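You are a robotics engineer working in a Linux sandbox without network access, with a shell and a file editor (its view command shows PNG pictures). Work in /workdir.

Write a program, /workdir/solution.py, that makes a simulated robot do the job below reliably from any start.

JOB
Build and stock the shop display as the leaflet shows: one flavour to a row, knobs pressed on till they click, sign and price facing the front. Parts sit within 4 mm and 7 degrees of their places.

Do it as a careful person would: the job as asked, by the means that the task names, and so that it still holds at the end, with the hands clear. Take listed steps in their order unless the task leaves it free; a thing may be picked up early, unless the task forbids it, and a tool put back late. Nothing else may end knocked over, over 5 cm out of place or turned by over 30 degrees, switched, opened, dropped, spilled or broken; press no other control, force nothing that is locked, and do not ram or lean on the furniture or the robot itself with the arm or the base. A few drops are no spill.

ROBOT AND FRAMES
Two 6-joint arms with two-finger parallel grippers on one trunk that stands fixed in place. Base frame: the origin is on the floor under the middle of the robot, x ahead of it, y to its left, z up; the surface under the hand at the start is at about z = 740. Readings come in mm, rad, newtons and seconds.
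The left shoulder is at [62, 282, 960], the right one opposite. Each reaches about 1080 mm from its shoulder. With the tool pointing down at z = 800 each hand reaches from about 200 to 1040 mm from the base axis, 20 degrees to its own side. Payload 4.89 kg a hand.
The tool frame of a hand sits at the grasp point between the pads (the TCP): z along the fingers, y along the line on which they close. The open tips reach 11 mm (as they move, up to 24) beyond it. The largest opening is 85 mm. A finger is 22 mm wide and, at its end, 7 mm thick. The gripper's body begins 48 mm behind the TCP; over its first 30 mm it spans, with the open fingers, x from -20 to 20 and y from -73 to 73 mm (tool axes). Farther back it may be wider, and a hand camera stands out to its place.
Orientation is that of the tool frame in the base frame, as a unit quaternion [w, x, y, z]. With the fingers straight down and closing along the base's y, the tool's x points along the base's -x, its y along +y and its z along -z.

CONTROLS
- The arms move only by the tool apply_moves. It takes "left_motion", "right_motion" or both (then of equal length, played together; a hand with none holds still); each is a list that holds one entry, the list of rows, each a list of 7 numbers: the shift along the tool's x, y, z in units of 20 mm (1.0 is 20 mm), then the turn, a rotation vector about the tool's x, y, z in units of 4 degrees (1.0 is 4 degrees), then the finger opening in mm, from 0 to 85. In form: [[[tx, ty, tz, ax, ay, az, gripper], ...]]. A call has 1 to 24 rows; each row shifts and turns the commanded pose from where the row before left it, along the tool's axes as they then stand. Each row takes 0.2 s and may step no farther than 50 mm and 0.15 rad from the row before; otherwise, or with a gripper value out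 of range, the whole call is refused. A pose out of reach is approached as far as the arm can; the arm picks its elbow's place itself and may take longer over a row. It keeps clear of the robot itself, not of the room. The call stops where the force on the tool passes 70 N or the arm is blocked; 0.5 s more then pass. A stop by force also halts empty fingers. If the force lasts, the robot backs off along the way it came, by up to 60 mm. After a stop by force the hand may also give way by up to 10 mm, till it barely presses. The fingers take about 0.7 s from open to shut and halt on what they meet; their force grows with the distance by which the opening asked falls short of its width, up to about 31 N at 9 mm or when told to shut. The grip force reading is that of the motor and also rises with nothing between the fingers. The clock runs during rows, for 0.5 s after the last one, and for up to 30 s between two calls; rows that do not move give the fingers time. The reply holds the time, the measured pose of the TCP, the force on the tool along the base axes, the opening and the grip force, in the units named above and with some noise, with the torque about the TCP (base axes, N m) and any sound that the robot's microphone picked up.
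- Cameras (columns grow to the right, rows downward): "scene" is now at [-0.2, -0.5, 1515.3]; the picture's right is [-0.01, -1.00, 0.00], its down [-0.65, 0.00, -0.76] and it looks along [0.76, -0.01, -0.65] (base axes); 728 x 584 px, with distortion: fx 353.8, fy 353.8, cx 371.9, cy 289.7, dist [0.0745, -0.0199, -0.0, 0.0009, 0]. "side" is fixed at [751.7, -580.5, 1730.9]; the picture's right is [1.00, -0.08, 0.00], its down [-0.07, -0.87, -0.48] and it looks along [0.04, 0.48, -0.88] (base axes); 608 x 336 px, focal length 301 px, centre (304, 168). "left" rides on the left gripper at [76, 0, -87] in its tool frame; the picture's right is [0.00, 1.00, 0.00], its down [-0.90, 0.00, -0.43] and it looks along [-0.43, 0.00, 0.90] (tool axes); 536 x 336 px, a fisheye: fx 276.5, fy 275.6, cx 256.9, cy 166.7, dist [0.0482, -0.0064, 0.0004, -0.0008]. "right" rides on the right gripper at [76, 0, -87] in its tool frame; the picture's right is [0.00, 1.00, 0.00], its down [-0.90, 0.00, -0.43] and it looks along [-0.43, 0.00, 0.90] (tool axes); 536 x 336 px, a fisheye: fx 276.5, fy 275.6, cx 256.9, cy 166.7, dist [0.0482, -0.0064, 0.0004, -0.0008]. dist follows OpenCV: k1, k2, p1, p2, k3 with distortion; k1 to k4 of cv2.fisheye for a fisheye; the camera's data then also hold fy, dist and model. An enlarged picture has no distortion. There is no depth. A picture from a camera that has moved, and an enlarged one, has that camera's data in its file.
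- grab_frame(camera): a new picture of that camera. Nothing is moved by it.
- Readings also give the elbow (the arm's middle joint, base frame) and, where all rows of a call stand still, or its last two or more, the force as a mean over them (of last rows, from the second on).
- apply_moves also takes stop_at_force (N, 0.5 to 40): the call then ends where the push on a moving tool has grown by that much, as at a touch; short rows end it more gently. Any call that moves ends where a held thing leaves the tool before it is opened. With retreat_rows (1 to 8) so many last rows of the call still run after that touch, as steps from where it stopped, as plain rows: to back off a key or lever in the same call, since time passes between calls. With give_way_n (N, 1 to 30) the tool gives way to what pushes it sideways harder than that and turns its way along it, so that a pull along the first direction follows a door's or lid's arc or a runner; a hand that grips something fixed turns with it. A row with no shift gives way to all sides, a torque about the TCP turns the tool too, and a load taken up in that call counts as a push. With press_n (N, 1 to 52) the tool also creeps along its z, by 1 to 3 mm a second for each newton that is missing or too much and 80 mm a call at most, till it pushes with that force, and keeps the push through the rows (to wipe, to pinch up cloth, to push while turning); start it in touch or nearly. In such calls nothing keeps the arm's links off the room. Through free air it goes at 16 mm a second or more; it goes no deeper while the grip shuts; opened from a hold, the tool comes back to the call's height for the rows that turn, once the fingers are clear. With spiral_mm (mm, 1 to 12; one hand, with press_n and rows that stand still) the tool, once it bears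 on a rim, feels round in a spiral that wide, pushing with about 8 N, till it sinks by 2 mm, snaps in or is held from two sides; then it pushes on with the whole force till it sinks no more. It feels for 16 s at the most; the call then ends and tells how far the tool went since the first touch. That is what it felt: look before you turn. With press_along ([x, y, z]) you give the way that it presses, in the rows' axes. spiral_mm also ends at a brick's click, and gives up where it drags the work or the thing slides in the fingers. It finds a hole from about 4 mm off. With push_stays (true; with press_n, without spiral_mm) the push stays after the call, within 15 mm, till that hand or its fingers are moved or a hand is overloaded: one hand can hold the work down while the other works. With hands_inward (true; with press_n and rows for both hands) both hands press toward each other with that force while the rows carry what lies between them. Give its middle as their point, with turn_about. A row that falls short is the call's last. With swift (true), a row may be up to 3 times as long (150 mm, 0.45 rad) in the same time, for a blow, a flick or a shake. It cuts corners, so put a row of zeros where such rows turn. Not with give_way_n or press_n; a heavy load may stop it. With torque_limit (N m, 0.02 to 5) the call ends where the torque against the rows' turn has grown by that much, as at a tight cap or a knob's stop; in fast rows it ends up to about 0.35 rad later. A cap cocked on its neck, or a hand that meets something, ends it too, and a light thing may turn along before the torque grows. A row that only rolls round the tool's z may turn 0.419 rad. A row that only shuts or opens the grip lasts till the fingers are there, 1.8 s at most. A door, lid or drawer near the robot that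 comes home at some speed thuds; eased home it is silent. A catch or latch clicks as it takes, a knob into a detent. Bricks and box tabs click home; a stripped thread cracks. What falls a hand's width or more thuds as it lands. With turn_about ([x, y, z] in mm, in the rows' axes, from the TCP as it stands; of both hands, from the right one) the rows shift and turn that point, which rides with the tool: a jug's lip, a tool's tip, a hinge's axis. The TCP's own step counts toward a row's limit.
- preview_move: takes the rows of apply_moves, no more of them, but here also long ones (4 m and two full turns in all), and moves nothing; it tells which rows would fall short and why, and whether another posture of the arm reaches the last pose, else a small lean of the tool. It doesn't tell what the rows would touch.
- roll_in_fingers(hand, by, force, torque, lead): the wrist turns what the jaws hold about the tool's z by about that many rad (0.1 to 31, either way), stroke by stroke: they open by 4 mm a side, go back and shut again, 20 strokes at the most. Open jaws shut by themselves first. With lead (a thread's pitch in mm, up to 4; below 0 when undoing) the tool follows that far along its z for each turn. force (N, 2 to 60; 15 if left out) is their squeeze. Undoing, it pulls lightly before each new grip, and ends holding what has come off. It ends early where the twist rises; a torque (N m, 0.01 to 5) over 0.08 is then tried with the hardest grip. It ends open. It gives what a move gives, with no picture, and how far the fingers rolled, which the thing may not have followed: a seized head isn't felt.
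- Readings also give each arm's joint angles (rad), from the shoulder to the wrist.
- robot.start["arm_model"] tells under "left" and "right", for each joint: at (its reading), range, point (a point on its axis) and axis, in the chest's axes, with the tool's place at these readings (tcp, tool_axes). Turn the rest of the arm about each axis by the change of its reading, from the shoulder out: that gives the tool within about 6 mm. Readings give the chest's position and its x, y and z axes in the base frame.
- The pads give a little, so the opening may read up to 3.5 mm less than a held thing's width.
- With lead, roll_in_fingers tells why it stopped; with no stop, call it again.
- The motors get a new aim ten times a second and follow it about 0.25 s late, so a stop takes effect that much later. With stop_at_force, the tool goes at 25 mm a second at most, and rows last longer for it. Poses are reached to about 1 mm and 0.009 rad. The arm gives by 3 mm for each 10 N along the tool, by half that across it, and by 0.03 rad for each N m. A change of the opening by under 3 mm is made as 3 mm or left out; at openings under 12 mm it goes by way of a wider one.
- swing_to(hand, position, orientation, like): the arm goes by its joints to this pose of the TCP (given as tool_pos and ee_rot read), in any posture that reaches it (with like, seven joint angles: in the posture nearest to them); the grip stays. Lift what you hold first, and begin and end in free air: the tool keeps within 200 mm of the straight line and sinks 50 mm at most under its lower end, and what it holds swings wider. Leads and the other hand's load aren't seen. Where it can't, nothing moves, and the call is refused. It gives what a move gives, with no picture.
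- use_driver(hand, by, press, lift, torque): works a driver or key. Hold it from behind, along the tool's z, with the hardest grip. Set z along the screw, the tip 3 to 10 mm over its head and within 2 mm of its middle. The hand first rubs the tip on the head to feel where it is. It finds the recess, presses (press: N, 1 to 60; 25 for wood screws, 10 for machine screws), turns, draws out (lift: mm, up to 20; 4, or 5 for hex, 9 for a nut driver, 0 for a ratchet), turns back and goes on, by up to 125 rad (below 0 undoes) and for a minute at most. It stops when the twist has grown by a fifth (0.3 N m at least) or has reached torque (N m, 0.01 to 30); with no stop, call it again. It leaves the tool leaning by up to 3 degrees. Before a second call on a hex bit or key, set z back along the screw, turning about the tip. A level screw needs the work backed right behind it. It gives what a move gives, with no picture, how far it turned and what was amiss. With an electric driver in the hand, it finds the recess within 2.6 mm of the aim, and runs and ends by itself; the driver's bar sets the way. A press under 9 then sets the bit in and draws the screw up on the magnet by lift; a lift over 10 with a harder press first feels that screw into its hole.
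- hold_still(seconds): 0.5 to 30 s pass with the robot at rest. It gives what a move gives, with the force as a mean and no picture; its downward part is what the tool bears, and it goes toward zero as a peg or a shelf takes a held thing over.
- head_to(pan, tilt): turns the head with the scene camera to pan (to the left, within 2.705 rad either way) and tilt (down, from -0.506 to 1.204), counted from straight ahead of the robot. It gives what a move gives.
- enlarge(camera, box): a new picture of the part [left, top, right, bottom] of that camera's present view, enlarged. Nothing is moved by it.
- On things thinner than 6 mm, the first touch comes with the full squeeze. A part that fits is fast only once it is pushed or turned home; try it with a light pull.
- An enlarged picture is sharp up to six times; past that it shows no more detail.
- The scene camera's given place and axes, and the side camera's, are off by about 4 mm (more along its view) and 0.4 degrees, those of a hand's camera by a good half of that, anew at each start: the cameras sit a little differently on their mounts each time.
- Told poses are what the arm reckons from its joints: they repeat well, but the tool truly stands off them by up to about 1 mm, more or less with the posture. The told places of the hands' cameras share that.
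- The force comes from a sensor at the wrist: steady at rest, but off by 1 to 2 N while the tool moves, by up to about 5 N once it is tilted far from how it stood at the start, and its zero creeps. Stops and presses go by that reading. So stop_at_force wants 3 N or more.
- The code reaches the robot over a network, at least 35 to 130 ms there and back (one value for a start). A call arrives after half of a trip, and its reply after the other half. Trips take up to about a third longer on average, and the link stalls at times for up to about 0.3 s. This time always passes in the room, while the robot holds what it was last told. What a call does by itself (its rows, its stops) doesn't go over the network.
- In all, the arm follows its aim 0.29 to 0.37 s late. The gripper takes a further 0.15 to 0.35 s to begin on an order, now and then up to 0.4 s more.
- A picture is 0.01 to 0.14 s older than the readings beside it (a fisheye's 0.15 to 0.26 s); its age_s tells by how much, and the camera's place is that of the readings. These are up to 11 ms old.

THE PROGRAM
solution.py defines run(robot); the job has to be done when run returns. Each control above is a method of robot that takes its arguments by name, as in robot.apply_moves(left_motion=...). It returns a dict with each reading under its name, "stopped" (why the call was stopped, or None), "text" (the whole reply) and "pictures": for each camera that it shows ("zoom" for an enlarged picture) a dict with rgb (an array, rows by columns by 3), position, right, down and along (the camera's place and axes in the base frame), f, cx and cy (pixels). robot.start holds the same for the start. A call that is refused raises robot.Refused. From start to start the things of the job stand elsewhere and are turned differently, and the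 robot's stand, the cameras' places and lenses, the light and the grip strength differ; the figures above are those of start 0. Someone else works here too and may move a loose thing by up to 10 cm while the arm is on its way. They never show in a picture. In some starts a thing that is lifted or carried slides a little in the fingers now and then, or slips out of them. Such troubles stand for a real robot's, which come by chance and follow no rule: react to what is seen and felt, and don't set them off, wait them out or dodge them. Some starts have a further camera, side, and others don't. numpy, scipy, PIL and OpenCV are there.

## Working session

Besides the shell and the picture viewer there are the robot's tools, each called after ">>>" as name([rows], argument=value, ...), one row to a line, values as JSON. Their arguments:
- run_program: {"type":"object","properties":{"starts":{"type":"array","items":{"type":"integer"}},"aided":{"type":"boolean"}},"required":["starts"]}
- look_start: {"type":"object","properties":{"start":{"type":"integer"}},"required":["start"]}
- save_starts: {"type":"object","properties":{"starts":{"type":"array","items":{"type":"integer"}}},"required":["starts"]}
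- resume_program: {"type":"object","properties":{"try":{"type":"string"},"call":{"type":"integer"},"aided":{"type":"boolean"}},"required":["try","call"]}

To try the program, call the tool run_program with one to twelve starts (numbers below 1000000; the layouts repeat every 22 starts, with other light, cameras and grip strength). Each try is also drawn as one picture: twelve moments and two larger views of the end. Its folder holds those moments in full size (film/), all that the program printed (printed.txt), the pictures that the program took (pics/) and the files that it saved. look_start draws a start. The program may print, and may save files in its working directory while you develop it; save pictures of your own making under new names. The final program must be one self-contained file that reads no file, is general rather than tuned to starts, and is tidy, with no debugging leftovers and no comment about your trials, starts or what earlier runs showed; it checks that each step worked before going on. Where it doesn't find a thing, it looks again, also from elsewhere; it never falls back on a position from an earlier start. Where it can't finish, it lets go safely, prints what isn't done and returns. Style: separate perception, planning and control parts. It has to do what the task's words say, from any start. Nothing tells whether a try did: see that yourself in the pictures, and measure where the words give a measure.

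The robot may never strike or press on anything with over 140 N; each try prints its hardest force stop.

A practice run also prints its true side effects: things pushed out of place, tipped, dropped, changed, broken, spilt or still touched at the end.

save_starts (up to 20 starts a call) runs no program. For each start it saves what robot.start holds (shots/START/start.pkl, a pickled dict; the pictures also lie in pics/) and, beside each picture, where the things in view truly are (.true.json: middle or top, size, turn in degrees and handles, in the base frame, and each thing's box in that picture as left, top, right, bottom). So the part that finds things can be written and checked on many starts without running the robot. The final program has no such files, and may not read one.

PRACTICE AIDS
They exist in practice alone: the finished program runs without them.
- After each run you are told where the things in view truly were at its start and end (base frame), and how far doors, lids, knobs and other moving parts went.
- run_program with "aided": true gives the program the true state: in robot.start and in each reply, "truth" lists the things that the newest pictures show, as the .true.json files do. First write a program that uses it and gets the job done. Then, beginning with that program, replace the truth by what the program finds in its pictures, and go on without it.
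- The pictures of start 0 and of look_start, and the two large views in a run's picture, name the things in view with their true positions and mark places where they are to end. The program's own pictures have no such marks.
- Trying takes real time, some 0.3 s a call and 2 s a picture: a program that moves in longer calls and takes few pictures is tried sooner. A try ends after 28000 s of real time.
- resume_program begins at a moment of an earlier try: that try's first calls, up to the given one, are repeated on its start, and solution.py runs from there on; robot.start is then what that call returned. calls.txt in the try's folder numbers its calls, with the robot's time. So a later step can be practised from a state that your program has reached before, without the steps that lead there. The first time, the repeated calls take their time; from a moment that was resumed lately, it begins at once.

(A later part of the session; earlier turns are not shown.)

```bash
cd /workdir && head -c 29000 src/g_job.py
```

```text
# ======================================================================================
# Control: getting about and looking around
# ======================================================================================

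class Scout:
    """Moves the hands through free air and keeps the knowledge of the table up to date."""

    def __init__(self, robot):
        self.arms = [Arm(robot, name) for name in ("left", "right")]
        self.eyes = Eyes(robot, self.arms)
        self.world = World()
        self.planner = Planner(self.world, self.arms)
        self.dismissed = []  # points that looked odd from afar but held no part
        self.puzzling = []  # points where a part seemed to be but a close look didn't bear it out
        self.vain_surveys = 0

    def move(self, arm, goal):
        load = (arm.load.kind, arm.hold) if arm.load else None
        path = plan_path(arm, arm.command, goal, max(arm.gap, arm.opening), self.planner.obstacles(arm.load), load)
        if path is None:
            raise Trouble(f"no free way for the {arm.name} arm")
        arm.travel(path)

    def park(self, *arms):
        for arm in arms:
            if length((arm.pose - parking_pose(arm))[:3, 3]) > 20:
                self.move(arm, parking_pose(arm))

    def go(self, arm, goal):
        """Takes an arm, with what it holds, to a pose, once the other is out of the way."""
        self.park(*(other for other in self.arms if other is not arm))
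        self.move(arm, goal)

    def arms_by_nearness(self, point):
        return sorted(self.arms, key=lambda arm: length(arm.shoulder - point))

    def look_at(self, arm, target, distance, yaw=0.0):
        """A view of a point from a hand, at about that distance, or None if the hand can't get there."""
        for tool in (viewpoint(arm, target, distance + more, yaw) for more in (0, 45, 90)):
            if tool is not None and hand_gaps(arm, tool[None], FULL_OPENING, self.planner.obstacles())[0] > 20:
                self.go(arm, tool)
                arm.set_fingers(FULL_OPENING)
                return self.eyes.from_hand(arm)
        return None

    def look_around(self, target, distance):
        """Close views of a point from two sides."""
        views = []
        for arm, yaw in itertools.product(self.arms_by_nearness(target), (-55, 55, 0, -110, 110)):
            if len(views) < 2:
                views += filter(None, [self.look_at(arm, target, distance, yaw * DEG)])
        if not views:
            raise Trouble("no hand gets near enough to look")
        return views

    def identify(self, point, kinds, instead_of=None):
        """Looks at a point from close by and takes note of the part that lies there; tells if there is one."""
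        world, size = self.world, max(kind.size.max() for kind in kinds)
        head_view = self.eyes.from_head(point + (60 + size / 2) * lattice((-1, 1), (-1, 1), (0, 0.5)))
        views = self.look_around(point, 210 + 0.4 * size)
        world.things, hints = world.others(instead_of), [instead_of.pose] if instead_of else []
        _, thing = max((world.identify(views, head_view, point, kind, hints) for kind in kinds), key=lambda option: option[0])
        note("identified", *((thing.kind.name, "up %.2f" % thing.pose[2, 2], thing.middle()) if thing else (None, point)))  #D
        if thing:
            world.things.append(thing)
        return thing is not None

    def inspect(self, thing):
        """Makes sure which way up and round a part is; one that turns up at the same spot again is taken as it seems."""
        if any(length(thing.middle() - point) < 10 for point in self.puzzling):
            thing.sure = True
        elif not self.identify(thing.middle(), [thing.kind], thing):
            self.world.upset = True
            self.puzzling.append(thing.middle())
            raise Trouble(f"the {thing.kind.name} is not seen from close by")

    def calibrate(self):
        """Finds the table and the parts, and tunes the cameras on the base."""
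        world = self.world
        self.park(*self.arms)
        overview = self.eyes.overview()
        world.things, world.table = [], find_table(overview)
        world.find_missing(overview)
        if not world.base:
            raise Trouble("the base is not to be seen")
        views = [self.look_at(arm, world.base.middle(), 300, yaw * DEG) for arm in self.arms for yaw in (-60, 0, 60)]
        views = [view for view in views if view]
        if not self.eyes.calibrate(world.base, views[1:] + views[:1] + [overview]):
            raise Trouble("the cameras don't agree on the base")
        world.things, world.table = [world.base], find_table(overview)
        for view in [overview] + views:
            world.find_missing(view)

    def lost_kinds(self):
        return [kind for kind in self.world.missing() if kind in PINCHES]

    def track_down(self, view):
        """Takes a close look at what a view leaves unexplained, as long as parts are missing."""
        for _ in range(4):
            points = [point for point in self.world.strays(view)
                      if all(length((point - other)[:2]) > 25 for other in self.dismissed)] if self.lost_kinds() else []
            if not points:
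                return
            self.world.upset = True
            if not self.identify(points[0], self.lost_kinds()):
                self.dismissed.append(points[0])

    def survey(self):
        """Looks over the table from the head and, as long as parts are missing, from the hands."""
        world = self.world
        self.park(*self.arms)
        view = self.eyes.overview()
        if not world.display_stands(view) and not world.find_display(view):
            raise Trouble("the display is not to be seen")
        world.check_loose(view)
        self.track_down(view)
        place = world.next_place()
        if world.upset and place and place.kind in self.lost_kinds():
            self.identify(transform(world.goal(place), place.kind.middle), [place.kind])
        middle = world.table.mean(0)
        for (x, yaw), y in itertools.product(((100, 0), (-170, 0), (160, 70), (-60, -70)), (0, -330, 330)):
            target = np.r_[middle + (x, y), TABLE]
            if world.missing() and (view := self.look_at(self.arms_by_nearness(target)[0], target, 380, yaw * DEG)):
                world.check_loose(view)
                self.track_down(view)
        if self.lost_kinds():
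            self.dismissed, self.vain_surveys = [], self.vain_surveys + 1
        else:
            world.upset, self.vain_surveys = False, 0


# ======================================================================================
# Control: handling the parts
# ======================================================================================

class Handler:
    """Picks parts up, and puts them down or into their places."""

    def __init__(self, scout):
        self.scout, self.eyes, self.world, self.planner = scout, scout.eyes, scout.world, scout.planner

    def check_target(self, arm, thing, tolerance):
        """Whether a look from the hand shows a part where it was expected, or None if it doesn't tell."""
        expected = thing.pose
        if thing.kind is SIGN:
            span = thing.middle() + lattice((-150, 150), (-150, 150), (-60, 60))
            self.world.check_loose(self.eyes.from_head(span), thing.middle())
            if length((thing.pose - expected)[:3, 3]) < 4:
                thing.pose = expected
        view = self.eyes.from_hand(arm)
        if thing.kind is BASE:
            seen = self.world.fit_display([view])
            self.world.check_loose(view)
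        else:
            seen = thing in self.world.check_loose(view, thing.middle()) or (thing in self.world.things and None)
        return seen and bool(misfit(thing.kind, thing.pose, expected)[0] < tolerance)

    def grasp(self, transfer):
        """Closes the fingers on a part; returns its pose in the tool's frame."""
        arm, thing, grip = transfer.arm, transfer.thing, transfer.grip
        name, lift = thing.kind.name, lift_height(thing.kind)
        relative = inverse(thing.pose) @ transfer.start
        opening = arm.opening = min(grip.width + transfer.spare_opening, FULL_OPENING)
        self.scout.go(arm, raised(transfer.start @ grip.tool, lift))
        if self.check_target(arm, thing, 12) is False:
            raise Trouble(f"the {name} is not where it was")
        tool = thing.pose @ relative @ grip.tool
        if hand_gaps(arm, tool[None], opening, self.planner.obstacles(thing))[0] < 0.3:
            raise Trouble(f"no room to take the {name}")
        arm.settle(raised(tool, lift), tolerance=1.0, tries=1)
        if arm.feel_down(lift - 2, 7.0, 5.0) or self.check_target(arm, thing, 3.5) is False:
            arm.rise(tool[2, 3] + lift - arm.pose[2, 3])
            self.check_target(arm, thing, 0)
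            raise Trouble(f"the {name} has moved")
        arm.settle(thing.pose @ relative @ grip.tool, tolerance=0.7, tries=2)
        hold = inverse(arm.pose) @ thing.pose @ relative
        arm.set_fingers(0)
        note("gripped", name, arm.gap, hold[:3, 3] - inverse(grip.tool)[:3, 3])  #D
        if not grip.width - 5 < arm.gap < grip.width + 3:
            arm.set_fingers(opening)
            arm.rise(lift)
            if thing.kind is not BASE:
                self.world.forget(thing, fallen=True)
            raise Trouble(f"the fingers missed the {name}")
        return shift(y=-transform(hold @ grip.tool, EZ * 15)[1]) @ hold

    def pick(self, transfer):
        transfer.arm.take(transfer.thing, self.grasp(transfer))
        self.world.held = transfer.thing
        transfer.arm.rise(lift_height(transfer.thing.kind))

    def check_hold(self, arm, views):
        """Finds how the part sits in the fingers."""
        arm.load.pose = arm.pose @ arm.firm_hold
        seen, slid = self.world.fit_held(views, arm.pose)
        if not seen:
            raise Trouble(f"the {arm.load.kind.name} is not seen in the fingers")
        arm.hold = inverse(arm.pose) @ arm.load.pose
        if slid:
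            arm.firm_hold = arm.hold

    def release(self, arm):
        lift = lift_height(arm.load.kind)
        self.world.held = None
        arm.let_go(arm.load_width + RELEASE_GAP)
        arm.rise(lift, 10.0)

    def put_down(self, transfer):
        """Stands the held part on the table."""
        arm, thing, lift = transfer.arm, transfer.thing, lift_height(transfer.thing.kind)
        self.scout.go(arm, raised(transfer.end @ transfer.grip.tool, lift))
        if self.world.fit_held([self.eyes.from_hand(arm)], arm.pose)[0]:
            arm.hold = inverse(arm.pose) @ thing.pose
        arm.settle(raised(transfer.end, lift - 10) @ inverse(arm.hold), tolerance=1.0, tries=1)
        if not arm.feel_down(lift - 18, 8.0, 5.0):
            arm.feel_down(20, 5.0, 2.0)
        self.release(arm)
        thing.pose = shift(*(thing.pose - transfer.end)[:2, 3]) @ transfer.end
        thing.sure = transfer.start[2, 2] > 0.8 and thing.upright
        if not self.check_target(arm, thing, 12) and thing in self.world.things:
            thing.sure = False

    def views_of(self, arm, kind):
        """The hand's view and, for the long parts, the head's as well."""
        if kind not in (SHELF, SIGN):
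            return [self.eyes.from_hand(arm)]
        return [self.eyes.from_hand(arm, 215), self.eyes.from_head(self.world.display_span(150 if kind is SHELF else 250))]

    def align(self, arm, place, twist, height):
        """Looks, and brings the held part to a height above its place; returns how far off it was."""
        world = self.world
        views = self.views_of(arm, place.kind)
        if not world.fit_display(views) and not world.find_display(views[0]):
            raise Trouble("the display is not where it was")
        world.fit_seated(views, [support.thing for support in place.supports])
        self.check_hold(arm, views)
        goal = world.goal(place) @ twist
        ends = np.outer((-PEG_X, PEG_X) if place.kind in (SHELF, SIGN) else (0,), EX)
        off = length(transform(raised(goal, height), ends) - transform(arm.load.pose, ends)).max()
        above = arm.load.pose[2, 3] - goal[2, 3]
        if length((goal - arm.load.pose)[:2, 3]) > 12:
            self.scout.move(arm, raised(goal @ inverse(arm.hold), max(above, lift_height(place.kind))))
            return off
        if above > height + 5:
            arm.glide(raised(goal, above) @ inverse(arm.load.pose), 10.0)
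            if arm.feel_down(above - height, 8.0, 5.0):
                arm.rise(8)
                return off
        arm.settle(raised(goal, height) @ inverse(arm.hold), transform(arm.hold, ends))
        return off

    def insert(self, arm, place, twist):
        """Lowers the held part into its place till it rests there."""
        hover, tight = place.depth + 4, place.kind is KNOB
        for attempt in range(4):
            for _ in range(4):
                if self.align(arm, place, twist, hover) < 2.5:
                    break
            level = self.world.goal(place)[2, 3]
            touched = arm.feel_down(hover + 6, 6.0, 2.0)
            short = arm.load.pose[2, 3] - level
            note("insert", place.name, touched, short, arm.force)  #D
            if 2.5 < short < hover and (attempt or tight):
                arm.press_down(9.0, spiral_mm=4.0)
                short = arm.load.pose[2, 3] - level
                note("spiral", short)  #D
            if short < (4 if attempt or tight else 2.5):
                return
            arm.rise(max(hover - short, 5))
        raise Trouble(f"the {place.name} doesn't go in")

    def push_knob(self, arm, knob, stance):
        """Presses a knob home with the tips of the shut fingers."""
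        tool = turn(swing(stance[:3, 2], -EZ), stance[:3, 3]) @ stance
        if arm.slack(raised(tool[None], LIFT))[0] < 5:
            tool = stance.copy()
        tool[:3, 3] = transform(knob.pose, EZ * KNOB.size[2]) - tool[:3, 2] * tip_reach(0)
        self.scout.go(arm, raised(tool, 50))
        arm.set_fingers(0)
        if arm.feel_down(60, 6.0, 4.0):
            arm.press_down(45.0)
        note("push", arm.heard_click)  #D
        arm.rise(LIFT)
        arm.set_fingers(FULL_OPENING / 2)

    def check_seat(self, arm, thing, expected):
        """Finds where a part has come to rest, from more sides if in doubt; tells whether it was seen."""
        views = self.views_of(arm, thing.kind)
        self.world.fit_display(views)
        thing.pose = expected
        seen, sure = self.world.fit_placed(views, thing)
        if not sure:
            thing.pose = expected
            views = self.scout.look_around(thing.middle(), 230 + 0.4 * thing.kind.size.max())
            seen, _ = self.world.fit_placed(views, thing)
        return seen

    def fit(self, transfer, place):
        """Takes a part to its place and checks that it sits there."""
        arm, thing, world = transfer.arm, transfer.thing, self.world
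        twist = inverse(world.goal(place)) @ transfer.end
        self.pick(transfer)
        self.scout.go(arm, raised(world.goal(place) @ twist @ transfer.grip.tool, lift_height(thing.kind)))
        arm.heard_click = False
        self.insert(arm, place, twist)
        if place.kind is KNOB:
            arm.press_down(32.0)
            note("press", arm.heard_click, arm.load.pose[2, 3] - world.goal(place)[2, 3], arm.force)  #D
        self.release(arm)
        seen = self.check_seat(arm, thing, world.goal(place) @ twist)
        if place.kind is KNOB and seen and not arm.heard_click and length((thing.pose - world.goal(place))[:2, 3]) < 3:
            self.push_knob(arm, thing, transfer.end @ transfer.grip.tool)
            seen = self.check_seat(arm, thing, world.goal(place) @ twist)
        if place.kind is KNOB and arm.heard_click:
            thing.pose, place.clicked = world.goal(place), True
        elif not seen:
            world.forget(thing, fallen=True)
            raise Trouble(f"the {place.name} is not seen in its place")
        elif not world.in_place(thing, place):
            raise Trouble(f"the {place.name} doesn't sit right")
        place.thing = thing

    def slide_base(self, transfer):
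        """Pinches the base between two pockets and draws it over the table."""
        arm, world = transfer.arm, self.world
        self.grasp(transfer)
        hold = inverse(arm.pose) @ world.base.pose
        track = self.planner.base_track(transfer.end) @ inverse(world.base.pose) @ arm.command
        arm.play(tool_poses(along_path([arm.coordinates(pose) for pose in track], 5.0, 0.025)), rest=2, stop_at_force=20.0)
        world.move_display(arm.pose @ hold)
        arm.set_fingers(transfer.grip.width + transfer.spare_opening)
        arm.rise(LIFT)
        view = self.eyes.from_hand(arm)
        if not world.fit_display([view], 10.0) and not world.find_display(view):
            raise Trouble("the base is not where it was drawn")

    def free_hand(self, arm):
        """After a trouble: stands what the hand still holds on the table, or notes that it is lost."""
        thing, arm.load = arm.load, None
        arm.play([], rest=6)
        if arm.gap > 3:
            arm.take(thing, arm.hold)
            arm.rise(max(TABLE + 170 - arm.pose[2, 3], 10))
            if transfer := self.planner.drop_off(arm):
                self.put_down(transfer)
                return
            arm.feel_down(arm.pose[2, 3] - TABLE, 5.0, 5.0)
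            self.release(arm)
        else:
            self.world.held = None
            arm.rise(25)
        self.world.forget(thing, fallen=True)


# ======================================================================================
# Control: the job
# ======================================================================================

class Job:
    """Carries out the leaflet's steps in their order, and takes up the thread after a trouble."""

    PATIENCE = 30  # moves that may pass without one more part in its place

    def __init__(self, robot):
        self.scout = Scout(robot)
        self.handler = Handler(self.scout)
        self.setbacks, self.last_setback = (Trouble, robot.Refused), None
        self.arms, self.world, self.planner = self.scout.arms, self.scout.world, self.scout.planner
        self.calibrated = self.checked = False
        self.base_goal = None

    def put_aside(self, transfer):
        self.handler.pick(transfer)
        self.handler.put_down(transfer)
        self.planner.moved_aside.append(transfer.thing)

    def base_is_handy(self):
        pose = self.world.base.pose
        if self.base_goal is not None and misfit(BASE, pose, self.base_goal)[0] < 15:
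            return misfit(BASE, pose, self.base_goal)[1] < 5 * DEG
        return self.planner.stretch(pose[None])[0] < 1 and abs(wrap(yaw_of(pose) + np.pi / 2)) < 12 * DEG

    def set_out_base(self):
        """One move toward having the base within reach and facing the robot."""
        planner = self.planner
        goal = self.base_goal = planner.base_goal()
        note("base goal", goal[:2, 3], yaw_of(goal) / DEG)  #D
        in_the_way = planner.in_the_way(goal)
        if in_the_way:
            planner.reserved = [BASE.solids[0].moved(pose) for pose in planner.base_track(goal)]
            transfer = next(filter(None, map(planner.set_aside, in_the_way)), None)
            planner.reserved = []
            if transfer is None:
                raise Trouble("no room can be made for the base")
            self.put_aside(transfer)
        elif transfer := planner.base_grip(goal):
            self.handler.slide_base(transfer)

    def fill(self, place):
        """One move toward filling a place."""
        world, kind = self.world, place.kind
        if not world.loose(kind):
            raise Trouble(f"no {kind.name} is to be found")
        transfer, final = self.planner.next_transfer(place)
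        if transfer is None:
            for thing in world.loose(kind):
                thing.sure = False
            raise Trouble(f"no way to get at the {kind.name}")
        note("plan", place.name, final, transfer.thing.kind.name, transfer.arm.name, transfer.cost, transfer.arm.coordinates(transfer.end @ transfer.grip.tool)[3:] / DEG)  #D
        if final:
            self.handler.fit(transfer, place)
        else:
            self.put_aside(transfer)

    def check_display(self):
        """Looks the finished display over, and reopens the places whose parts don't sit right."""
        world = self.world
        self.scout.park(*self.arms)
        front = self.scout.eyes.from_head(world.display_span())
        views = self.scout.look_around(transform(world.base.pose, (0, 0, 60)), 340)
        world.fit_display(views + [front])
        carrying = [support for place in world.places for support in place.supports]
        for place in world.places:
            thing, expected = place.thing, place.thing.pose
            if place in carrying or place.clicked:
                continue
            if not world.fit_placed(views, thing)[1]:
                thing.pose = expected
                if not world.fit_placed(self.scout.look_around(thing.middle(), 250), thing)[0]:
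                    world.forget(thing, fallen=True)
                    continue
            if place.kind in (SIGN, PRICE):
                world.check_side(front, thing)
            if not world.in_place(thing, place):
                place.thing = None
        self.checked = all(place.thing for place in world.places)

    def next_move(self):
        world = self.world
        place = world.next_place()
        unsure = [thing for thing in world.loose(*PINCHES) if not thing.sure]
        if not self.calibrated:
            self.scout.calibrate()
            self.calibrated = True
            if world.missing():
                self.scout.survey()
        elif place is None:
            self.check_display()
        elif unsure:
            self.scout.inspect(unsure[0])
        elif landed := [thing for thing in world.loose(place.kind) if thing.kind is not KNOB and world.in_place(thing, place)]:
            place.thing = landed[0]
        elif transfer := self.planner.tidy_up():
            note("plan tidy False", transfer.thing.kind.name, transfer.arm.name, transfer.cost, transfer.start[:3, 2], transfer.end[:3, 2], transfer.end[:3, 3])  #D
            self.put_aside(transfer)
        elif not self.base_is_handy() and not any(thing.kind in TUBS for thing in world.fitted()):
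            self.set_out_base()
        else:
            self.fill(place)

    def free_hands(self):
        for arm in self.arms:
            if arm.load:
                self.handler.free_hand(arm)

    def recover(self, troubles):
        self.free_hands()
        for arm in self.arms:
            if troubles > 1 and arm.pose[2, 3] < TABLE + 200:
                arm.rise(30)
        if self.calibrated and (troubles > 1 or self.world.missing()):
            self.scout.survey()

    def attempt(self, action, *arguments):
        """Carries out an action; tells whether it went without trouble."""
        try:
            action(*arguments)
        except self.setbacks as setback:
            note("TROUBLE", setback)  #D
            self.last_setback = setback
            return False
        return True

    def work(self):
        most, idle, troubles = 0, 0, 0
        while not self.checked and idle < self.PATIENCE and self.scout.vain_surveys < 4:
            ready = not troubles or self.attempt(self.recover, troubles)
            troubles = 0 if ready and self.attempt(self.next_move) else troubles + 1
            fitted = len(self.world.fitted())
            most, idle = max(most, fitted), 0 if fitted > most else idle + 1

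    def finish(self):
        """Lets go, clears the hands away and prints whatever isn't done."""
        reason = self.last_setback
        for _ in range(3):
            if self.attempt(self.free_hands) and self.attempt(self.scout.park, *self.arms):
                break
        places = self.world.places
        undone = [place.name + " not in its place" for place in places if not place.thing]
        undone += [place.name + " not heard to click" for place in places
                   if place.kind is KNOB and place.thing and not place.clicked]
        if undone or not self.checked:
            print("Not done:", ", ".join(undone) or "the last check", f"(last trouble: {reason})")
        else:
            print("The display is built and stocked.")


def run(robot):
    job = Job(robot)
    start_notes(job)  #D
    job.work()
    job.finish()
```

>>> run_program(starts=[212,213,214,215,216,217,218,219,220,221])

```text
start 212: the program ran to its end; ended at 1137 s after 560 calls; force stops 0; side effects: none; picture: runs/023_start212/film.png
truly, at the start (base frame, mm): display base middle [849.0, -69.0, 756.0], turned -90.0 degrees; short post middle [866.0, -269.0, 764.0], turned 120.0 degrees; short post middle [1007.0, -493.0, 764.0], turned -37.0 degrees; display shelf middle [662.0, -385.0, 746.0], turned -82.0 degrees; tall post middle [1020.0, -362.0, 781.0], turned 136.0 degrees; tall post middle [1038.0, -302.0, 781.0], turned -109.0 degrees; display shelf middle [767.0, -390.0, 746.0], turned -95.0 degrees; header sign middle [956.0, -361.0, 797.0], turned -91.0 degrees; price block middle [665.0, 12.0, 756.0], turned 135.0 degrees; spiral cracker tub middle [871.0, 235.0, 766.0], turned 172.0 degrees; spiral cracker tub middle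 [778.0, 321.0, 766.0], turned 81.0 degrees; spiral cracker tub middle [748.0, 178.0, 766.0], turned 152.0 degrees; macaroni tub middle [774.0, 425.0, 766.0], turned 172.0 degrees; macaroni tub middle [646.0, 334.0, 766.0], turned 122.0 degrees; macaroni tub middle [973.0, 125.0, 766.0], turned -88.0 degrees; cheese stick tub middle [891.0, 129.0, 766.0], turned 139.0 degrees
truly, at the end (base frame, mm): display base middle [762.0, -71.0, 756.0], turned -91.0 degrees; short post middle [778.0, 47.0, 784.0], turned 165.0 degrees; short post middle [776.0, -189.0, 784.0], turned -39.0 degrees; display shelf middle [843.0, -71.0, 826.0], turned 89.0 degrees; tall post middle [845.0, 47.0, 801.0], turned -144.0 degrees; tall post middle [842.0, -189.0, 801.0], turned -20.0 degrees; display shelf middle [777.0, -71.0, 792.0], turned 89.0 degrees; header sign middle [843.0, -71.0, 889.0], turned -91.0 degrees; price block middle [664.0, -69.0, 768.0], turned -90.0 degrees; spiral cracker tub middle [711.0, -70.0, 778.0], turned -159.0 degrees; spiral cracker tub middle [711.0, -2.0, 778.0], turned 51.0 degrees; spiral cracker tub middle [710.0, -138.0, 778.0], turned 151.0 degrees; macaroni tub middle [778.0, -4.0, 816.0], turned 132.0 degrees; macaroni tub middle [776.0, -72.0, 816.0], turned 91.0 degrees; macaroni tub middle [775.0, -139.0, 816.0], turned -88.0 degrees; cheese stick tub middle [842.0, -138.0, 850.0], turned 149.0 degrees
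The display is built and stocked.

start 213: the program ran to its end; ended at 732 s after 347 calls; force stops 0; side effects: none; picture: runs/023_start213/film.png
truly, at the start (base frame, mm): display base middle [871.0, -4.0, 756.0], turned -88.0 degrees; short post middle [982.0, -334.0, 764.0], turned -172.0 degrees; short post middle [989.0, -269.0, 764.0], turned 158.0 degrees; display shelf middle [678.0, -344.0, 746.0], turned -93.0 degrees; tall post middle [850.0, -195.0, 781.0], turned -174.0 degrees; tall post middle [860.0, -481.0, 781.0], turned -53.0 degrees; display shelf middle [782.0, -299.0, 746.0], turned -90.0 degrees; header sign middle [937.0, -325.0, 797.0], turned -90.0 degrees; price block middle [692.0, 28.0, 756.0], turned 157.0 degrees; spiral cracker tub middle [867.0, 530.0, 766.0], turned 166.0 degrees; spiral cracker tub middle [655.0, 109.0, 766.0], turned 105.0 degrees; spiral cracker tub middle [952.0, 271.0, 766.0], turned 59.0 degrees; macaroni tub middle [952.0, 443.0, 766.0], turned -40.0 degrees; macaroni tub middle [770.0, 247.0, 766.0], turned -163.0 degrees; macaroni tub middle [755.0, 483.0, 766.0], turned 145.0 degrees; cheese stick tub middle [857.0, 421.0, 766.0], turned 77.0 degrees
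truly, at the end (base frame, mm): display base middle [730.0, -5.0, 756.0], turned -90.0 degrees; short post middle [982.0, -334.0, 764.0], turned -172.0 degrees; short post middle [989.0, -269.0, 764.0], turned 158.0 degrees; display shelf middle [678.0, -344.0, 746.0], turned -93.0 degrees; tall post middle [810.0, 113.0, 801.0], turned -153.0 degrees; tall post middle [811.0, -123.0, 801.0], turned -33.0 degrees; display shelf middle [782.0, -299.0, 746.0], turned -90.0 degrees; header sign middle [924.0, -321.0, 797.0], turned -90.0 degrees; price block middle [686.0, 225.0, 756.0], turned 92.0 degrees; spiral cracker tub middle [867.0, 530.0, 766.0], turned 166.0 degrees; spiral cracker tub middle [867.0, 211.0, 766.0], turned 117.0 degrees; spiral cracker tub middle [952.0, 271.0, 766.0], turned 59.0 degrees; macaroni tub middle [952.0, 443.0, 766.0], turned -40.0 degrees; macaroni tub middle [770.0, 247.0, 766.0], turned -163.0 degrees; macaroni tub middle [755.0, 483.0, 766.0], turned 145.0 degrees; cheese stick tub middle [857.0, 421.0, 766.0], turned 77.0 degrees
Not done: left short post not in its place, right short post not in its place, middle shelf not in its place, top shelf not in its place, left knob not in its place, right knob not in its place, right yellow tub not in its place, middle yellow tub not in its place, left yellow tub not in its place, right red tub not in its place, middle red tub not in its place, left red tub not in its place, right brown tub not in its place, middle brown tub not in its place, left brown tub not in its place, price block not in its place, header sign not in its place (last trouble: no way to get at the short post)

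start 214: the program ran to its end; ended at 1117 s after 601 calls; force stops 0; side effects: none; picture: runs/023_start214/film.png
truly, at the start (base frame, mm): display base middle [861.0, -41.0, 756.0], turned -91.0 degrees; short post middle [709.0, -154.0, 764.0], turned 163.0 degrees; short post middle [1054.0, -282.0, 764.0], turned 50.0 degrees; display shelf middle [683.0, -343.0, 746.0], turned -91.0 degrees; tall post middle [886.0, -390.0, 781.0], turned -47.0 degrees; tall post middle [879.0, -462.0, 781.0], turned 106.0 degrees; display shelf middle [789.0, -397.0, 746.0], turned -101.0 degrees; header sign middle [954.0, -331.0, 797.0], turned -99.0 degrees; price block middle [627.0, 58.0, 756.0], turned -113.0 degrees; spiral cracker tub middle [808.0, 266.0, 766.0], turned -16.0 degrees; spiral cracker tub middle [1039.0, 376.0, 766.0], turned 164.0 degrees; spiral cracker tub middle [954.0, 240.0, 766.0], turned 35.0 degrees; macaroni tub middle [906.0, 365.0, 766.0], turned 112.0 degrees; macaroni tub middle [718.0, 257.0, 766.0], turned -83.0 degrees; macaroni tub middle [730.0, 151.0, 766.0], turned 64.0 degrees; cheese stick tub middle [830.0, 152.0, 766.0], turned 48.0 degrees
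truly, at the end (base frame, mm): display base middle [773.0, -57.0, 756.0], turned -91.0 degrees; short post middle [789.0, 61.0, 784.0], turned 161.0 degrees; short post middle [787.0, -175.0, 784.0], turned 18.0 degrees; display shelf middle [788.0, -57.0, 792.0], turned 89.0 degrees; tall post middle [855.0, 60.0, 801.0], turned -26.0 degrees; tall post middle [852.0, -176.0, 801.0], turned 120.0 degrees; display shelf middle [854.0, -59.0, 826.0], turned -91.0 degrees; header sign middle [853.0, -59.0, 889.0], turned -91.0 degrees; price block middle [676.0, -57.0, 768.0], turned -90.0 degrees; spiral cracker tub middle [721.0, -124.0, 778.0], turned -26.0 degrees; spiral cracker tub middle [722.0, 12.0, 778.0], turned 138.0 degrees; spiral cracker tub middle [721.0, -57.0, 778.0], turned 64.0 degrees; macaroni tub middle [789.0, 10.0, 816.0], turned 70.0 degrees; macaroni tub middle [788.0, -58.0, 816.0], turned -53.0 degrees; macaroni tub middle [787.0, -125.0, 816.0], turned 23.0 degrees; cheese stick tub middle [853.0, -127.0, 850.0], turned 7.0 degrees
The display is built and stocked.

start 215: the program ran to its end; ended at 1024 s after 536 calls; force stops 0; side effects: none; picture: runs/023_start215/film.png
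truly, at the start (base frame, mm): display base middle [827.0, 0.0, 756.0], turned -94.0 degrees; short post middle [603.0, -280.0, 764.0], turned -115.0 degrees; short post middle [903.0, -527.0, 764.0], turned -21.0 degrees; display shelf middle [671.0, -293.0, 746.0], turned -91.0 degrees; tall post middle [1080.0, -223.0, 781.0], turned -13.0 degrees; tall post middle [814.0, -228.0, 781.0], turned 30.0 degrees; display shelf middle [797.0, -414.0, 746.0], turned 78.0 degrees; header sign middle [943.0, -294.0, 797.0], turned -94.0 degrees; price block middle [649.0, 47.0, 756.0], turned -153.0 degrees; spiral cracker tub middle [814.0, 337.0, 766.0], turned -118.0 degrees; spiral cracker tub middle [926.0, 522.0, 766.0], turned -40.0 degrees; spiral cracker tub middle [683.0, 252.0, 766.0], turned -27.0 degrees; macaroni tub middle [671.0, 493.0, 766.0], turned -109.0 degrees; macaroni tub middle [778.0, 213.0, 766.0], turned -101.0 degrees; macaroni tub middle [635.0, 162.0, 766.0], turned 3.0 degrees; cheese stick tub middle [1063.0, 320.0, 766.0], turned 23.0 degrees
truly, at the end (base frame, mm): display base middle [739.0, 1.0, 756.0], turned -93.0 degrees; short post middle [761.0, 117.0, 784.0], turned -96.0 degrees; short post middle [747.0, -118.0, 784.0], turned 12.0 degrees; display shelf middle [753.0, 0.0, 792.0], turned -93.0 degrees; tall post middle [813.0, -122.0, 801.0], turned -47.0 degrees; tall post middle [827.0, 113.0, 801.0], turned 56.0 degrees; display shelf middle [821.0, -4.0, 826.0], turned 87.0 degrees; header sign middle [820.0, -4.0, 889.0], turned -93.0 degrees; price block middle [642.0, 7.0, 768.0], turned -93.0 degrees; spiral cracker tub middle [688.0, 4.0, 778.0], turned -91.0 degrees; spiral cracker tub middle [692.0, 72.0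, 778.0], turned -94.0 degrees; spiral cracker tub middle [684.0, -64.0, 778.0], turned -40.0 degrees; macaroni tub middle [757.0, 67.0, 816.0], turned -172.0 degrees; macaroni tub middle [749.0, -68.0, 816.0], turned -104.0 degrees; macaroni tub middle [753.0, 0.0, 816.0], turned -32.0 degrees; cheese stick tub middle [823.0, 65.0, 850.0], turned -29.0 degrees
The display is built and stocked.

start 216: the program ran to its end; ended at 1074 s after 598 calls; force stops 0; side effects: none; picture: runs/023_start216/film.png
truly, at the start (base frame, mm): display base middle [870.0, -118.0, 756.0], turned -90.0 degrees; short post middle [1006.0, -389.0, 764.0], turned 140.0 degrees; short post middle [887.0, -414.0, 764.0], turned -29.0 degrees; display shelf middle [667.0, -448.0, 746.0], turned -83.0 degrees; tall post middle [720.0, -187.0, 781.0], turned -15.0 degrees; tall post middle [854.0, -297.0, 781.0], turned 1.0 degrees; display shelf middle [761.0, -450.0, 746.0], turned -89.0 degrees; header sign middle [950.0, -405.0, 797.0], turned -90.0 degrees; price block middle [756.0, 80.0, 756.0], turned -23.0 degrees; spiral cracker tub middle [1035.0, 193.0, 766.0], turned -178.0 degrees; spiral cracker tub middle [698.0, 390.0, 766.0], turned 16.0 degrees; spiral cracker tub middle [703.0, 188.0, 766.0], turned 168.0 degrees; macaroni tub middle [912.0, 356.0, 766.0], turned 45.0 degrees; macaroni tub middle [839.0, 192.0, 766.0], turned -25.0 degrees; macaroni tub middle [781.0, 278.0, 766.0], turned 13.0 degrees; cheese stick tub middle [948.0, 82.0, 766.0], turned -98.0 degrees
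truly, at the end (base frame, mm): display base middle [740.0, -103.0, 756.0], turned -90.0 degrees; short post middle [755.0, -221.0, 784.0], turned 159.0 degrees; short post middle [755.0, 15.0, 784.0], turned -49.0 degrees; display shelf middle [820.0, -103.0, 826.0], turned 90.0 degrees; tall post middle [820.0, -221.0, 801.0], turned 6.0 degrees; tall post middle [821.0, 16.0, 801.0], turned 1.0 degrees; display shelf middle [755.0, -103.0, 792.0], turned 90.0 degrees; header sign middle [820.0, -102.0, 889.0], turned -90.0 degrees; price block middle [643.0, -102.0, 768.0], turned -90.0 degrees; spiral cracker tub middle [687.0, -102.0, 778.0], turned 152.0 degrees; spiral cracker tub middle [688.0, -35.0, 778.0], turned 37.0 degrees; spiral cracker tub middle [688.0, -170.0, 778.0], turned 167.0 degrees; macaroni tub middle [755.0, -34.0, 816.0], turned 14.0 degrees; macaroni tub middle [754.0, -171.0, 816.0], turned -36.0 degrees; macaroni tub middle [755.0, -103.0, 816.0], turned -17.0 degrees; cheese stick tub middle [819.0, -170.0, 850.0], turned -118.0 degrees
The display is built and stocked.

start 217: the program ran to its end; ended at 1057 s after 559 calls; force stops 0; side effects: none; picture: runs/023_start217/film.png
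truly, at the start (base frame, mm): display base middle [842.0, -148.0, 756.0], turned -84.0 degrees; short post middle [1021.0, -493.0, 764.0], turned -157.0 degrees; short post middle [891.0, -588.0, 764.0], turned 92.0 degrees; display shelf middle [675.0, -471.0, 746.0], turned -101.0 degrees; tall post middle [894.0, -389.0, 781.0], turned -14.0 degrees; tall post middle [1083.0, -510.0, 781.0], turned -103.0 degrees; display shelf middle [792.0, -572.0, 746.0], turned 91.0 degrees; header sign middle [952.0, -443.0, 797.0], turned -90.0 degrees; price block middle [810.0, 200.0, 756.0], turned 63.0 degrees; spiral cracker tub middle [895.0, 163.0, 766.0], turned 127.0 degrees; spiral cracker tub middle [750.0, 90.0, 766.0], turned -71.0 degrees; spiral cracker tub middle [657.0, -87.0, 766.0], turned 114.0 degrees; macaroni tub middle [718.0, 312.0, 766.0], turned -64.0 degrees; macaroni tub middle [700.0, 225.0, 766.0], turned 6.0 degrees; macaroni tub middle [863.0, 375.0, 766.0], turned 163.0 degrees; cheese stick tub middle [983.0, 89.0, 766.0], turned 120.0 degrees
truly, at the end (base frame, mm): display base middle [751.0, -89.0, 756.0], turned -85.0 degrees; short post middle [777.0, -205.0, 784.0], turned -161.0 degrees; short post middle [755.0, 30.0, 784.0], turned 164.0 degrees; display shelf middle [766.0, -87.0, 792.0], turned 95.0 degrees; tall post middle [820.0, 37.0, 801.0], turned 22.0 degrees; tall post middle [842.0, -198.0, 801.0], turned 13.0 degrees; display shelf middle [832.0, -81.0, 826.0], turned -85.0 degrees; header sign middle [831.0, -80.0, 889.0], turned -85.0 degrees; price block middle [654.0, -97.0, 768.0], turned -84.0 degrees; spiral cracker tub middle [694.0, -26.0, 778.0], turned 111.0 degrees; spiral cracker tub middle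 [700.0, -95.0, 778.0], turned -121.0 degrees; spiral cracker tub middle [706.0, -162.0, 778.0], turned 160.0 degrees; macaroni tub middle [765.0, -87.0, 816.0], turned -89.0 degrees; macaroni tub middle [772.0, -155.0, 816.0], turned -39.0 degrees; macaroni tub middle [759.0, -19.0, 816.0], turned 128.0 degrees; cheese stick tub middle [838.0, -148.0, 850.0], turned 116.0 degrees
The display is built and stocked.

start 218: the program ran to its end; ended at 989 s after 539 calls; force stops 0; side effects: none; picture: runs/023_start218/film.png
truly, at the start (base frame, mm): display base middle [848.0, -76.0, 756.0], turned -97.0 degrees; short post middle [856.0, -275.0, 764.0], turned 58.0 degrees; short post middle [992.0, -389.0, 764.0], turned 53.0 degrees; display shelf middle [659.0, -436.0, 746.0], turned -101.0 degrees; tall post middle [1049.0, -366.0, 781.0], turned 82.0 degrees; tall post middle [770.0, -283.0, 781.0], turned 81.0 degrees; display shelf middle [836.0, -484.0, 746.0], turned 83.0 degrees; header sign middle [926.0, -444.0, 797.0], turned -93.0 degrees; price block middle [654.0, -19.0, 756.0], turned 63.0 degrees; spiral cracker tub middle [853.0, 118.0, 766.0], turned -14.0 degrees; spiral cracker tub middle [738.0, 119.0, 766.0], turned 98.0 degrees; spiral cracker tub middle [794.0, 229.0, 766.0], turned 106.0 degrees; macaroni tub middle [660.0, 394.0, 766.0], turned -55.0 degrees; macaroni tub middle [715.0, 296.0, 766.0], turned -72.0 degrees; macaroni tub middle [774.0, 417.0, 766.0], turned -118.0 degrees; cheese stick tub middle [989.0, 252.0, 766.0], turned 46.0 degrees
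truly, at the end (base frame, mm): display base middle [760.0, -76.0, 756.0], turned -96.0 degrees; short post middle [788.0, 40.0, 784.0], turned 92.0 degrees; short post middle [763.0, -194.0, 784.0], turned 35.0 degrees; display shelf middle [775.0, -77.0, 792.0], turned 84.0 degrees; tall post middle [828.0, -202.0, 801.0], turned 125.0 degrees; tall post middle [853.0, 33.0, 801.0], turned 103.0 degrees; display shelf middle [842.0, -84.0, 826.0], turned -96.0 degrees; header sign middle [841.0, -84.0, 889.0], turned -96.0 degrees; price block middle [664.0, -64.0, 768.0], turned -96.0 degrees; spiral cracker tub middle [709.0, -70.0, 778.0], turned 59.0 degrees; spiral cracker tub middle [701.0, -138.0, 778.0], turned 71.0 degrees; spiral cracker tub middle [716.0, -3.0, 778.0], turned 129.0 degrees; macaroni tub middle [775.0, -78.0, 816.0], turned -41.0 degrees; macaroni tub middle [767.0, -145.0, 816.0], turned -99.0 degrees; macaroni tub middle [783.0, -10.0, 816.0], turned -164.0 degrees; cheese stick tub middle [849.0, -16.0, 850.0], turned -20.0 degrees
The display is built and stocked.

start 219: the program ran to its end; ended at 1009 s after 523 calls; force stops 0; side effects: none; picture: runs/023_start219/film.png
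truly, at the start (base frame, mm): display base middle [863.0, -3.0, 756.0], turned -94.0 degrees; short post middle [859.0, -388.0, 764.0], turned 19.0 degrees; short post middle [976.0, -463.0, 764.0], turned -35.0 degrees; display shelf middle [674.0, -320.0, 746.0], turned -97.0 degrees; tall post middle [1068.0, -292.0, 781.0], turned 156.0 degrees; tall post middle [886.0, -214.0, 781.0], turned 100.0 degrees; display shelf middle [781.0, -322.0, 746.0], turned -89.0 degrees; header sign middle [949.0, -298.0, 797.0], turned -99.0 degrees; price block middle [677.0, 57.0, 756.0], turned -4.0 degrees; spiral cracker tub middle [846.0, 187.0, 766.0], turned 101.0 degrees; spiral cracker tub middle [907.0, 346.0, 766.0], turned 127.0 degrees; spiral cracker tub middle [761.0, 192.0, 766.0], turned -164.0 degrees; macaroni tub middle [1045.0, 387.0, 766.0], turned -40.0 degrees; macaroni tub middle [731.0, 503.0, 766.0], turned 100.0 degrees; macaroni tub middle [693.0, 386.0, 766.0], turned 1.0 degrees; cheese stick tub middle [812.0, 274.0, 766.0], turned -19.0 degrees
truly, at the end (base frame, mm): display base middle [745.0, -34.0, 756.0], turned -93.0 degrees; short post middle [767.0, 83.0, 784.0], turned 53.0 degrees; short post middle [753.0, -152.0, 784.0], turned -20.0 degrees; display shelf middle [826.0, -39.0, 826.0], turned -93.0 degrees; tall post middle [818.0, -157.0, 801.0], turned 112.0 degrees; tall post middle [833.0, 79.0, 801.0], turned 128.0 degrees; display shelf middle [760.0, -35.0, 792.0], turned 87.0 degrees; header sign middle [825.0, -39.0, 889.0], turned -94.0 degrees; price block middle [649.0, -27.0, 768.0], turned -93.0 degrees; spiral cracker tub middle [693.0, -31.0, 778.0], turned 137.0 degrees; spiral cracker tub middle [697.0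, 36.0, 778.0], turned 153.0 degrees; spiral cracker tub middle [689.0, -99.0, 778.0], turned -166.0 degrees; macaroni tub middle [759.0, -35.0, 816.0], turned -84.0 degrees; macaroni tub middle [763.0, 33.0, 816.0], turned 37.0 degrees; macaroni tub middle [756.0, -103.0, 816.0], turned -22.0 degrees; cheese stick tub middle [826.0, -40.0, 850.0], turned -73.0 degrees
The display is built and stocked.

start 220: the program ran to its end; ended at 1071 s after 625 calls; force stops 0; side effects: none; picture: runs/023_start220/film.png
truly, at the start (base frame, mm): display base middle [860.0, -65.0, 756.0], turned -93.0 degrees; short post middle [609.0, -261.0, 764.0], turned -99.0 degrees; short post middle [1018.0, -171.0, 764.0], turned -148.0 degrees; display shelf middle [680.0, -355.0, 746.0], turned -89.0 degrees; tall post middle [869.0, -440.0, 781.0], turned 147.0 degrees; tall post middle [892.0, -365.0, 781.0], turned -108.0 degrees; display shelf middle [776.0, -361.0, 746.0], turned -86.0 degrees; header sign middle [947.0, -375.0, 797.0], turned -92.0 degrees; price block middle [669.0, -15.0, 756.0], turned 71.0 degrees; spiral cracker tub middle [888.0, 437.0, 766.0], turned 31.0 degrees; spiral cracker tub middle [613.0, 275.0, 766.0], turned 61.0 degrees; spiral cracker tub middle [831.0, 184.0, 766.0], turned 97.0 degrees; macaroni tub middle [792.0, 319.0, 766.0], turned -37.0 degrees; macaroni tub middle [713.0, 450.0, 766.0], turned 62.0 degrees; macaroni tub middle [970.0, 219.0, 766.0], turned -119.0 degrees; cheese stick tub middle [959.0, 130.0, 766.0], turned 70.0 degrees
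truly, at the end (base frame, mm): display base middle [761.0, -66.0, 756.0], turned -93.0 degrees; short post middle [771.0, -185.0, 784.0], turned -91.0 degrees; short post middle [782.0, 51.0, 784.0], turned -131.0 degrees; display shelf middle [842.0, -70.0, 826.0], turned 88.0 degrees; tall post middle [836.0, -188.0, 801.0], turned 164.0 degrees; tall post middle [847.0, 48.0, 801.0], turned -70.0 degrees; display shelf middle [776.0, -68.0, 792.0], turned 87.0 degrees; header sign middle [841.0, -70.0, 889.0], turned -92.0 degrees; price block middle [664.0, -62.0, 768.0], turned -92.0 degrees; spiral cracker tub middle [713.0, 4.0, 778.0], turned -7.0 degrees; spiral cracker tub middle [709.0, -65.0, 778.0], turned 49.0 degrees; spiral cracker tub middle [707.0, -132.0, 778.0], turned 94.0 degrees; macaroni tub middle [773.0, -136.0, 816.0], turned -50.0 degrees; macaroni tub middle [780.0, 0.0, 816.0], turned 19.0 degrees; macaroni tub middle [776.0, -68.0, 816.0], turned -156.0 degrees; cheese stick tub middle [838.0, -137.0, 850.0], turned 49.0 degrees
The display is built and stocked.

start 221: the program ran to its end; ended at 952 s after 522 calls; force stops 0; side effects: none; picture: runs/023_start221/film.png
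truly, at the start (base frame, mm): display base middle [825.0, -140.0, 756.0], turned -91.0 degrees; short post middle [1036.0, -349.0, 764.0], turned 151.0 degrees; short post middle [766.0, -686.0, 764.0], turned 56.0 degrees; display shelf middle [660.0, -562.0, 746.0], turned -87.0 degrees; tall post middle [840.0, -367.0, 781.0], turned 38.0 degrees; tall post middle [834.0, -427.0, 781.0], turned -142.0 degrees; display shelf middle [760.0, -461.0, 746.0], turned -87.0 degrees; header sign middle [956.0, -445.0, 797.0], turned -79.0 degrees; price block middle [628.0, 192.0, 756.0], turned 91.0 degrees; spiral cracker tub middle [956.0, 346.0, 766.0], turned 104.0 degrees; spiral cracker tub middle [714.0, 245.0, 766.0], turned -111.0 degrees; spiral cracker tub middle [900.0, 210.0, 766.0], turned 159.0 degrees; macaroni tub middle [995.0, -3.0, 766.0], turned 92.0 degrees; macaroni tub middle [737.0, 63.0, 766.0], turned -27.0 degrees; macaroni tub middle [657.0, -104.0, 766.0], turned -53.0 degrees; cheese stick tub middle [994.0, 257.0, 766.0], turned 72.0 degrees
truly, at the end (base frame, mm): display base middle [767.0, -113.0, 756.0], turned -91.0 degrees; short post middle [780.0, -232.0, 784.0], turned 9.0 degrees; short post middle [784.0, 4.0, 784.0], turned 97.0 degrees; display shelf middle [847.0, -115.0, 826.0], turned 89.0 degrees; tall post middle [850.0, 3.0, 801.0], turned 96.0 degrees; tall post middle [845.0, -233.0, 801.0], turned -133.0 degrees; display shelf middle [782.0, -113.0, 792.0], turned 89.0 degrees; header sign middle [848.0, -115.0, 889.0], turned -91.0 degrees; price block middle [670.0, -111.0, 768.0], turned -91.0 degrees; spiral cracker tub middle [717.0, -45.0, 778.0], turned 133.0 degrees; spiral cracker tub middle [714.0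, -181.0, 778.0], turned -123.0 degrees; spiral cracker tub middle [715.0, -113.0, 778.0], turned -162.0 degrees; macaroni tub middle [782.0, -112.0, 816.0], turned 78.0 degrees; macaroni tub middle [780.0, -181.0, 816.0], turned -28.0 degrees; macaroni tub middle [783.0, -45.0, 816.0], turned -105.0 degrees; cheese stick tub middle [847.0, -114.0, 850.0], turned 10.0 degrees
The display is built and stocked.
```

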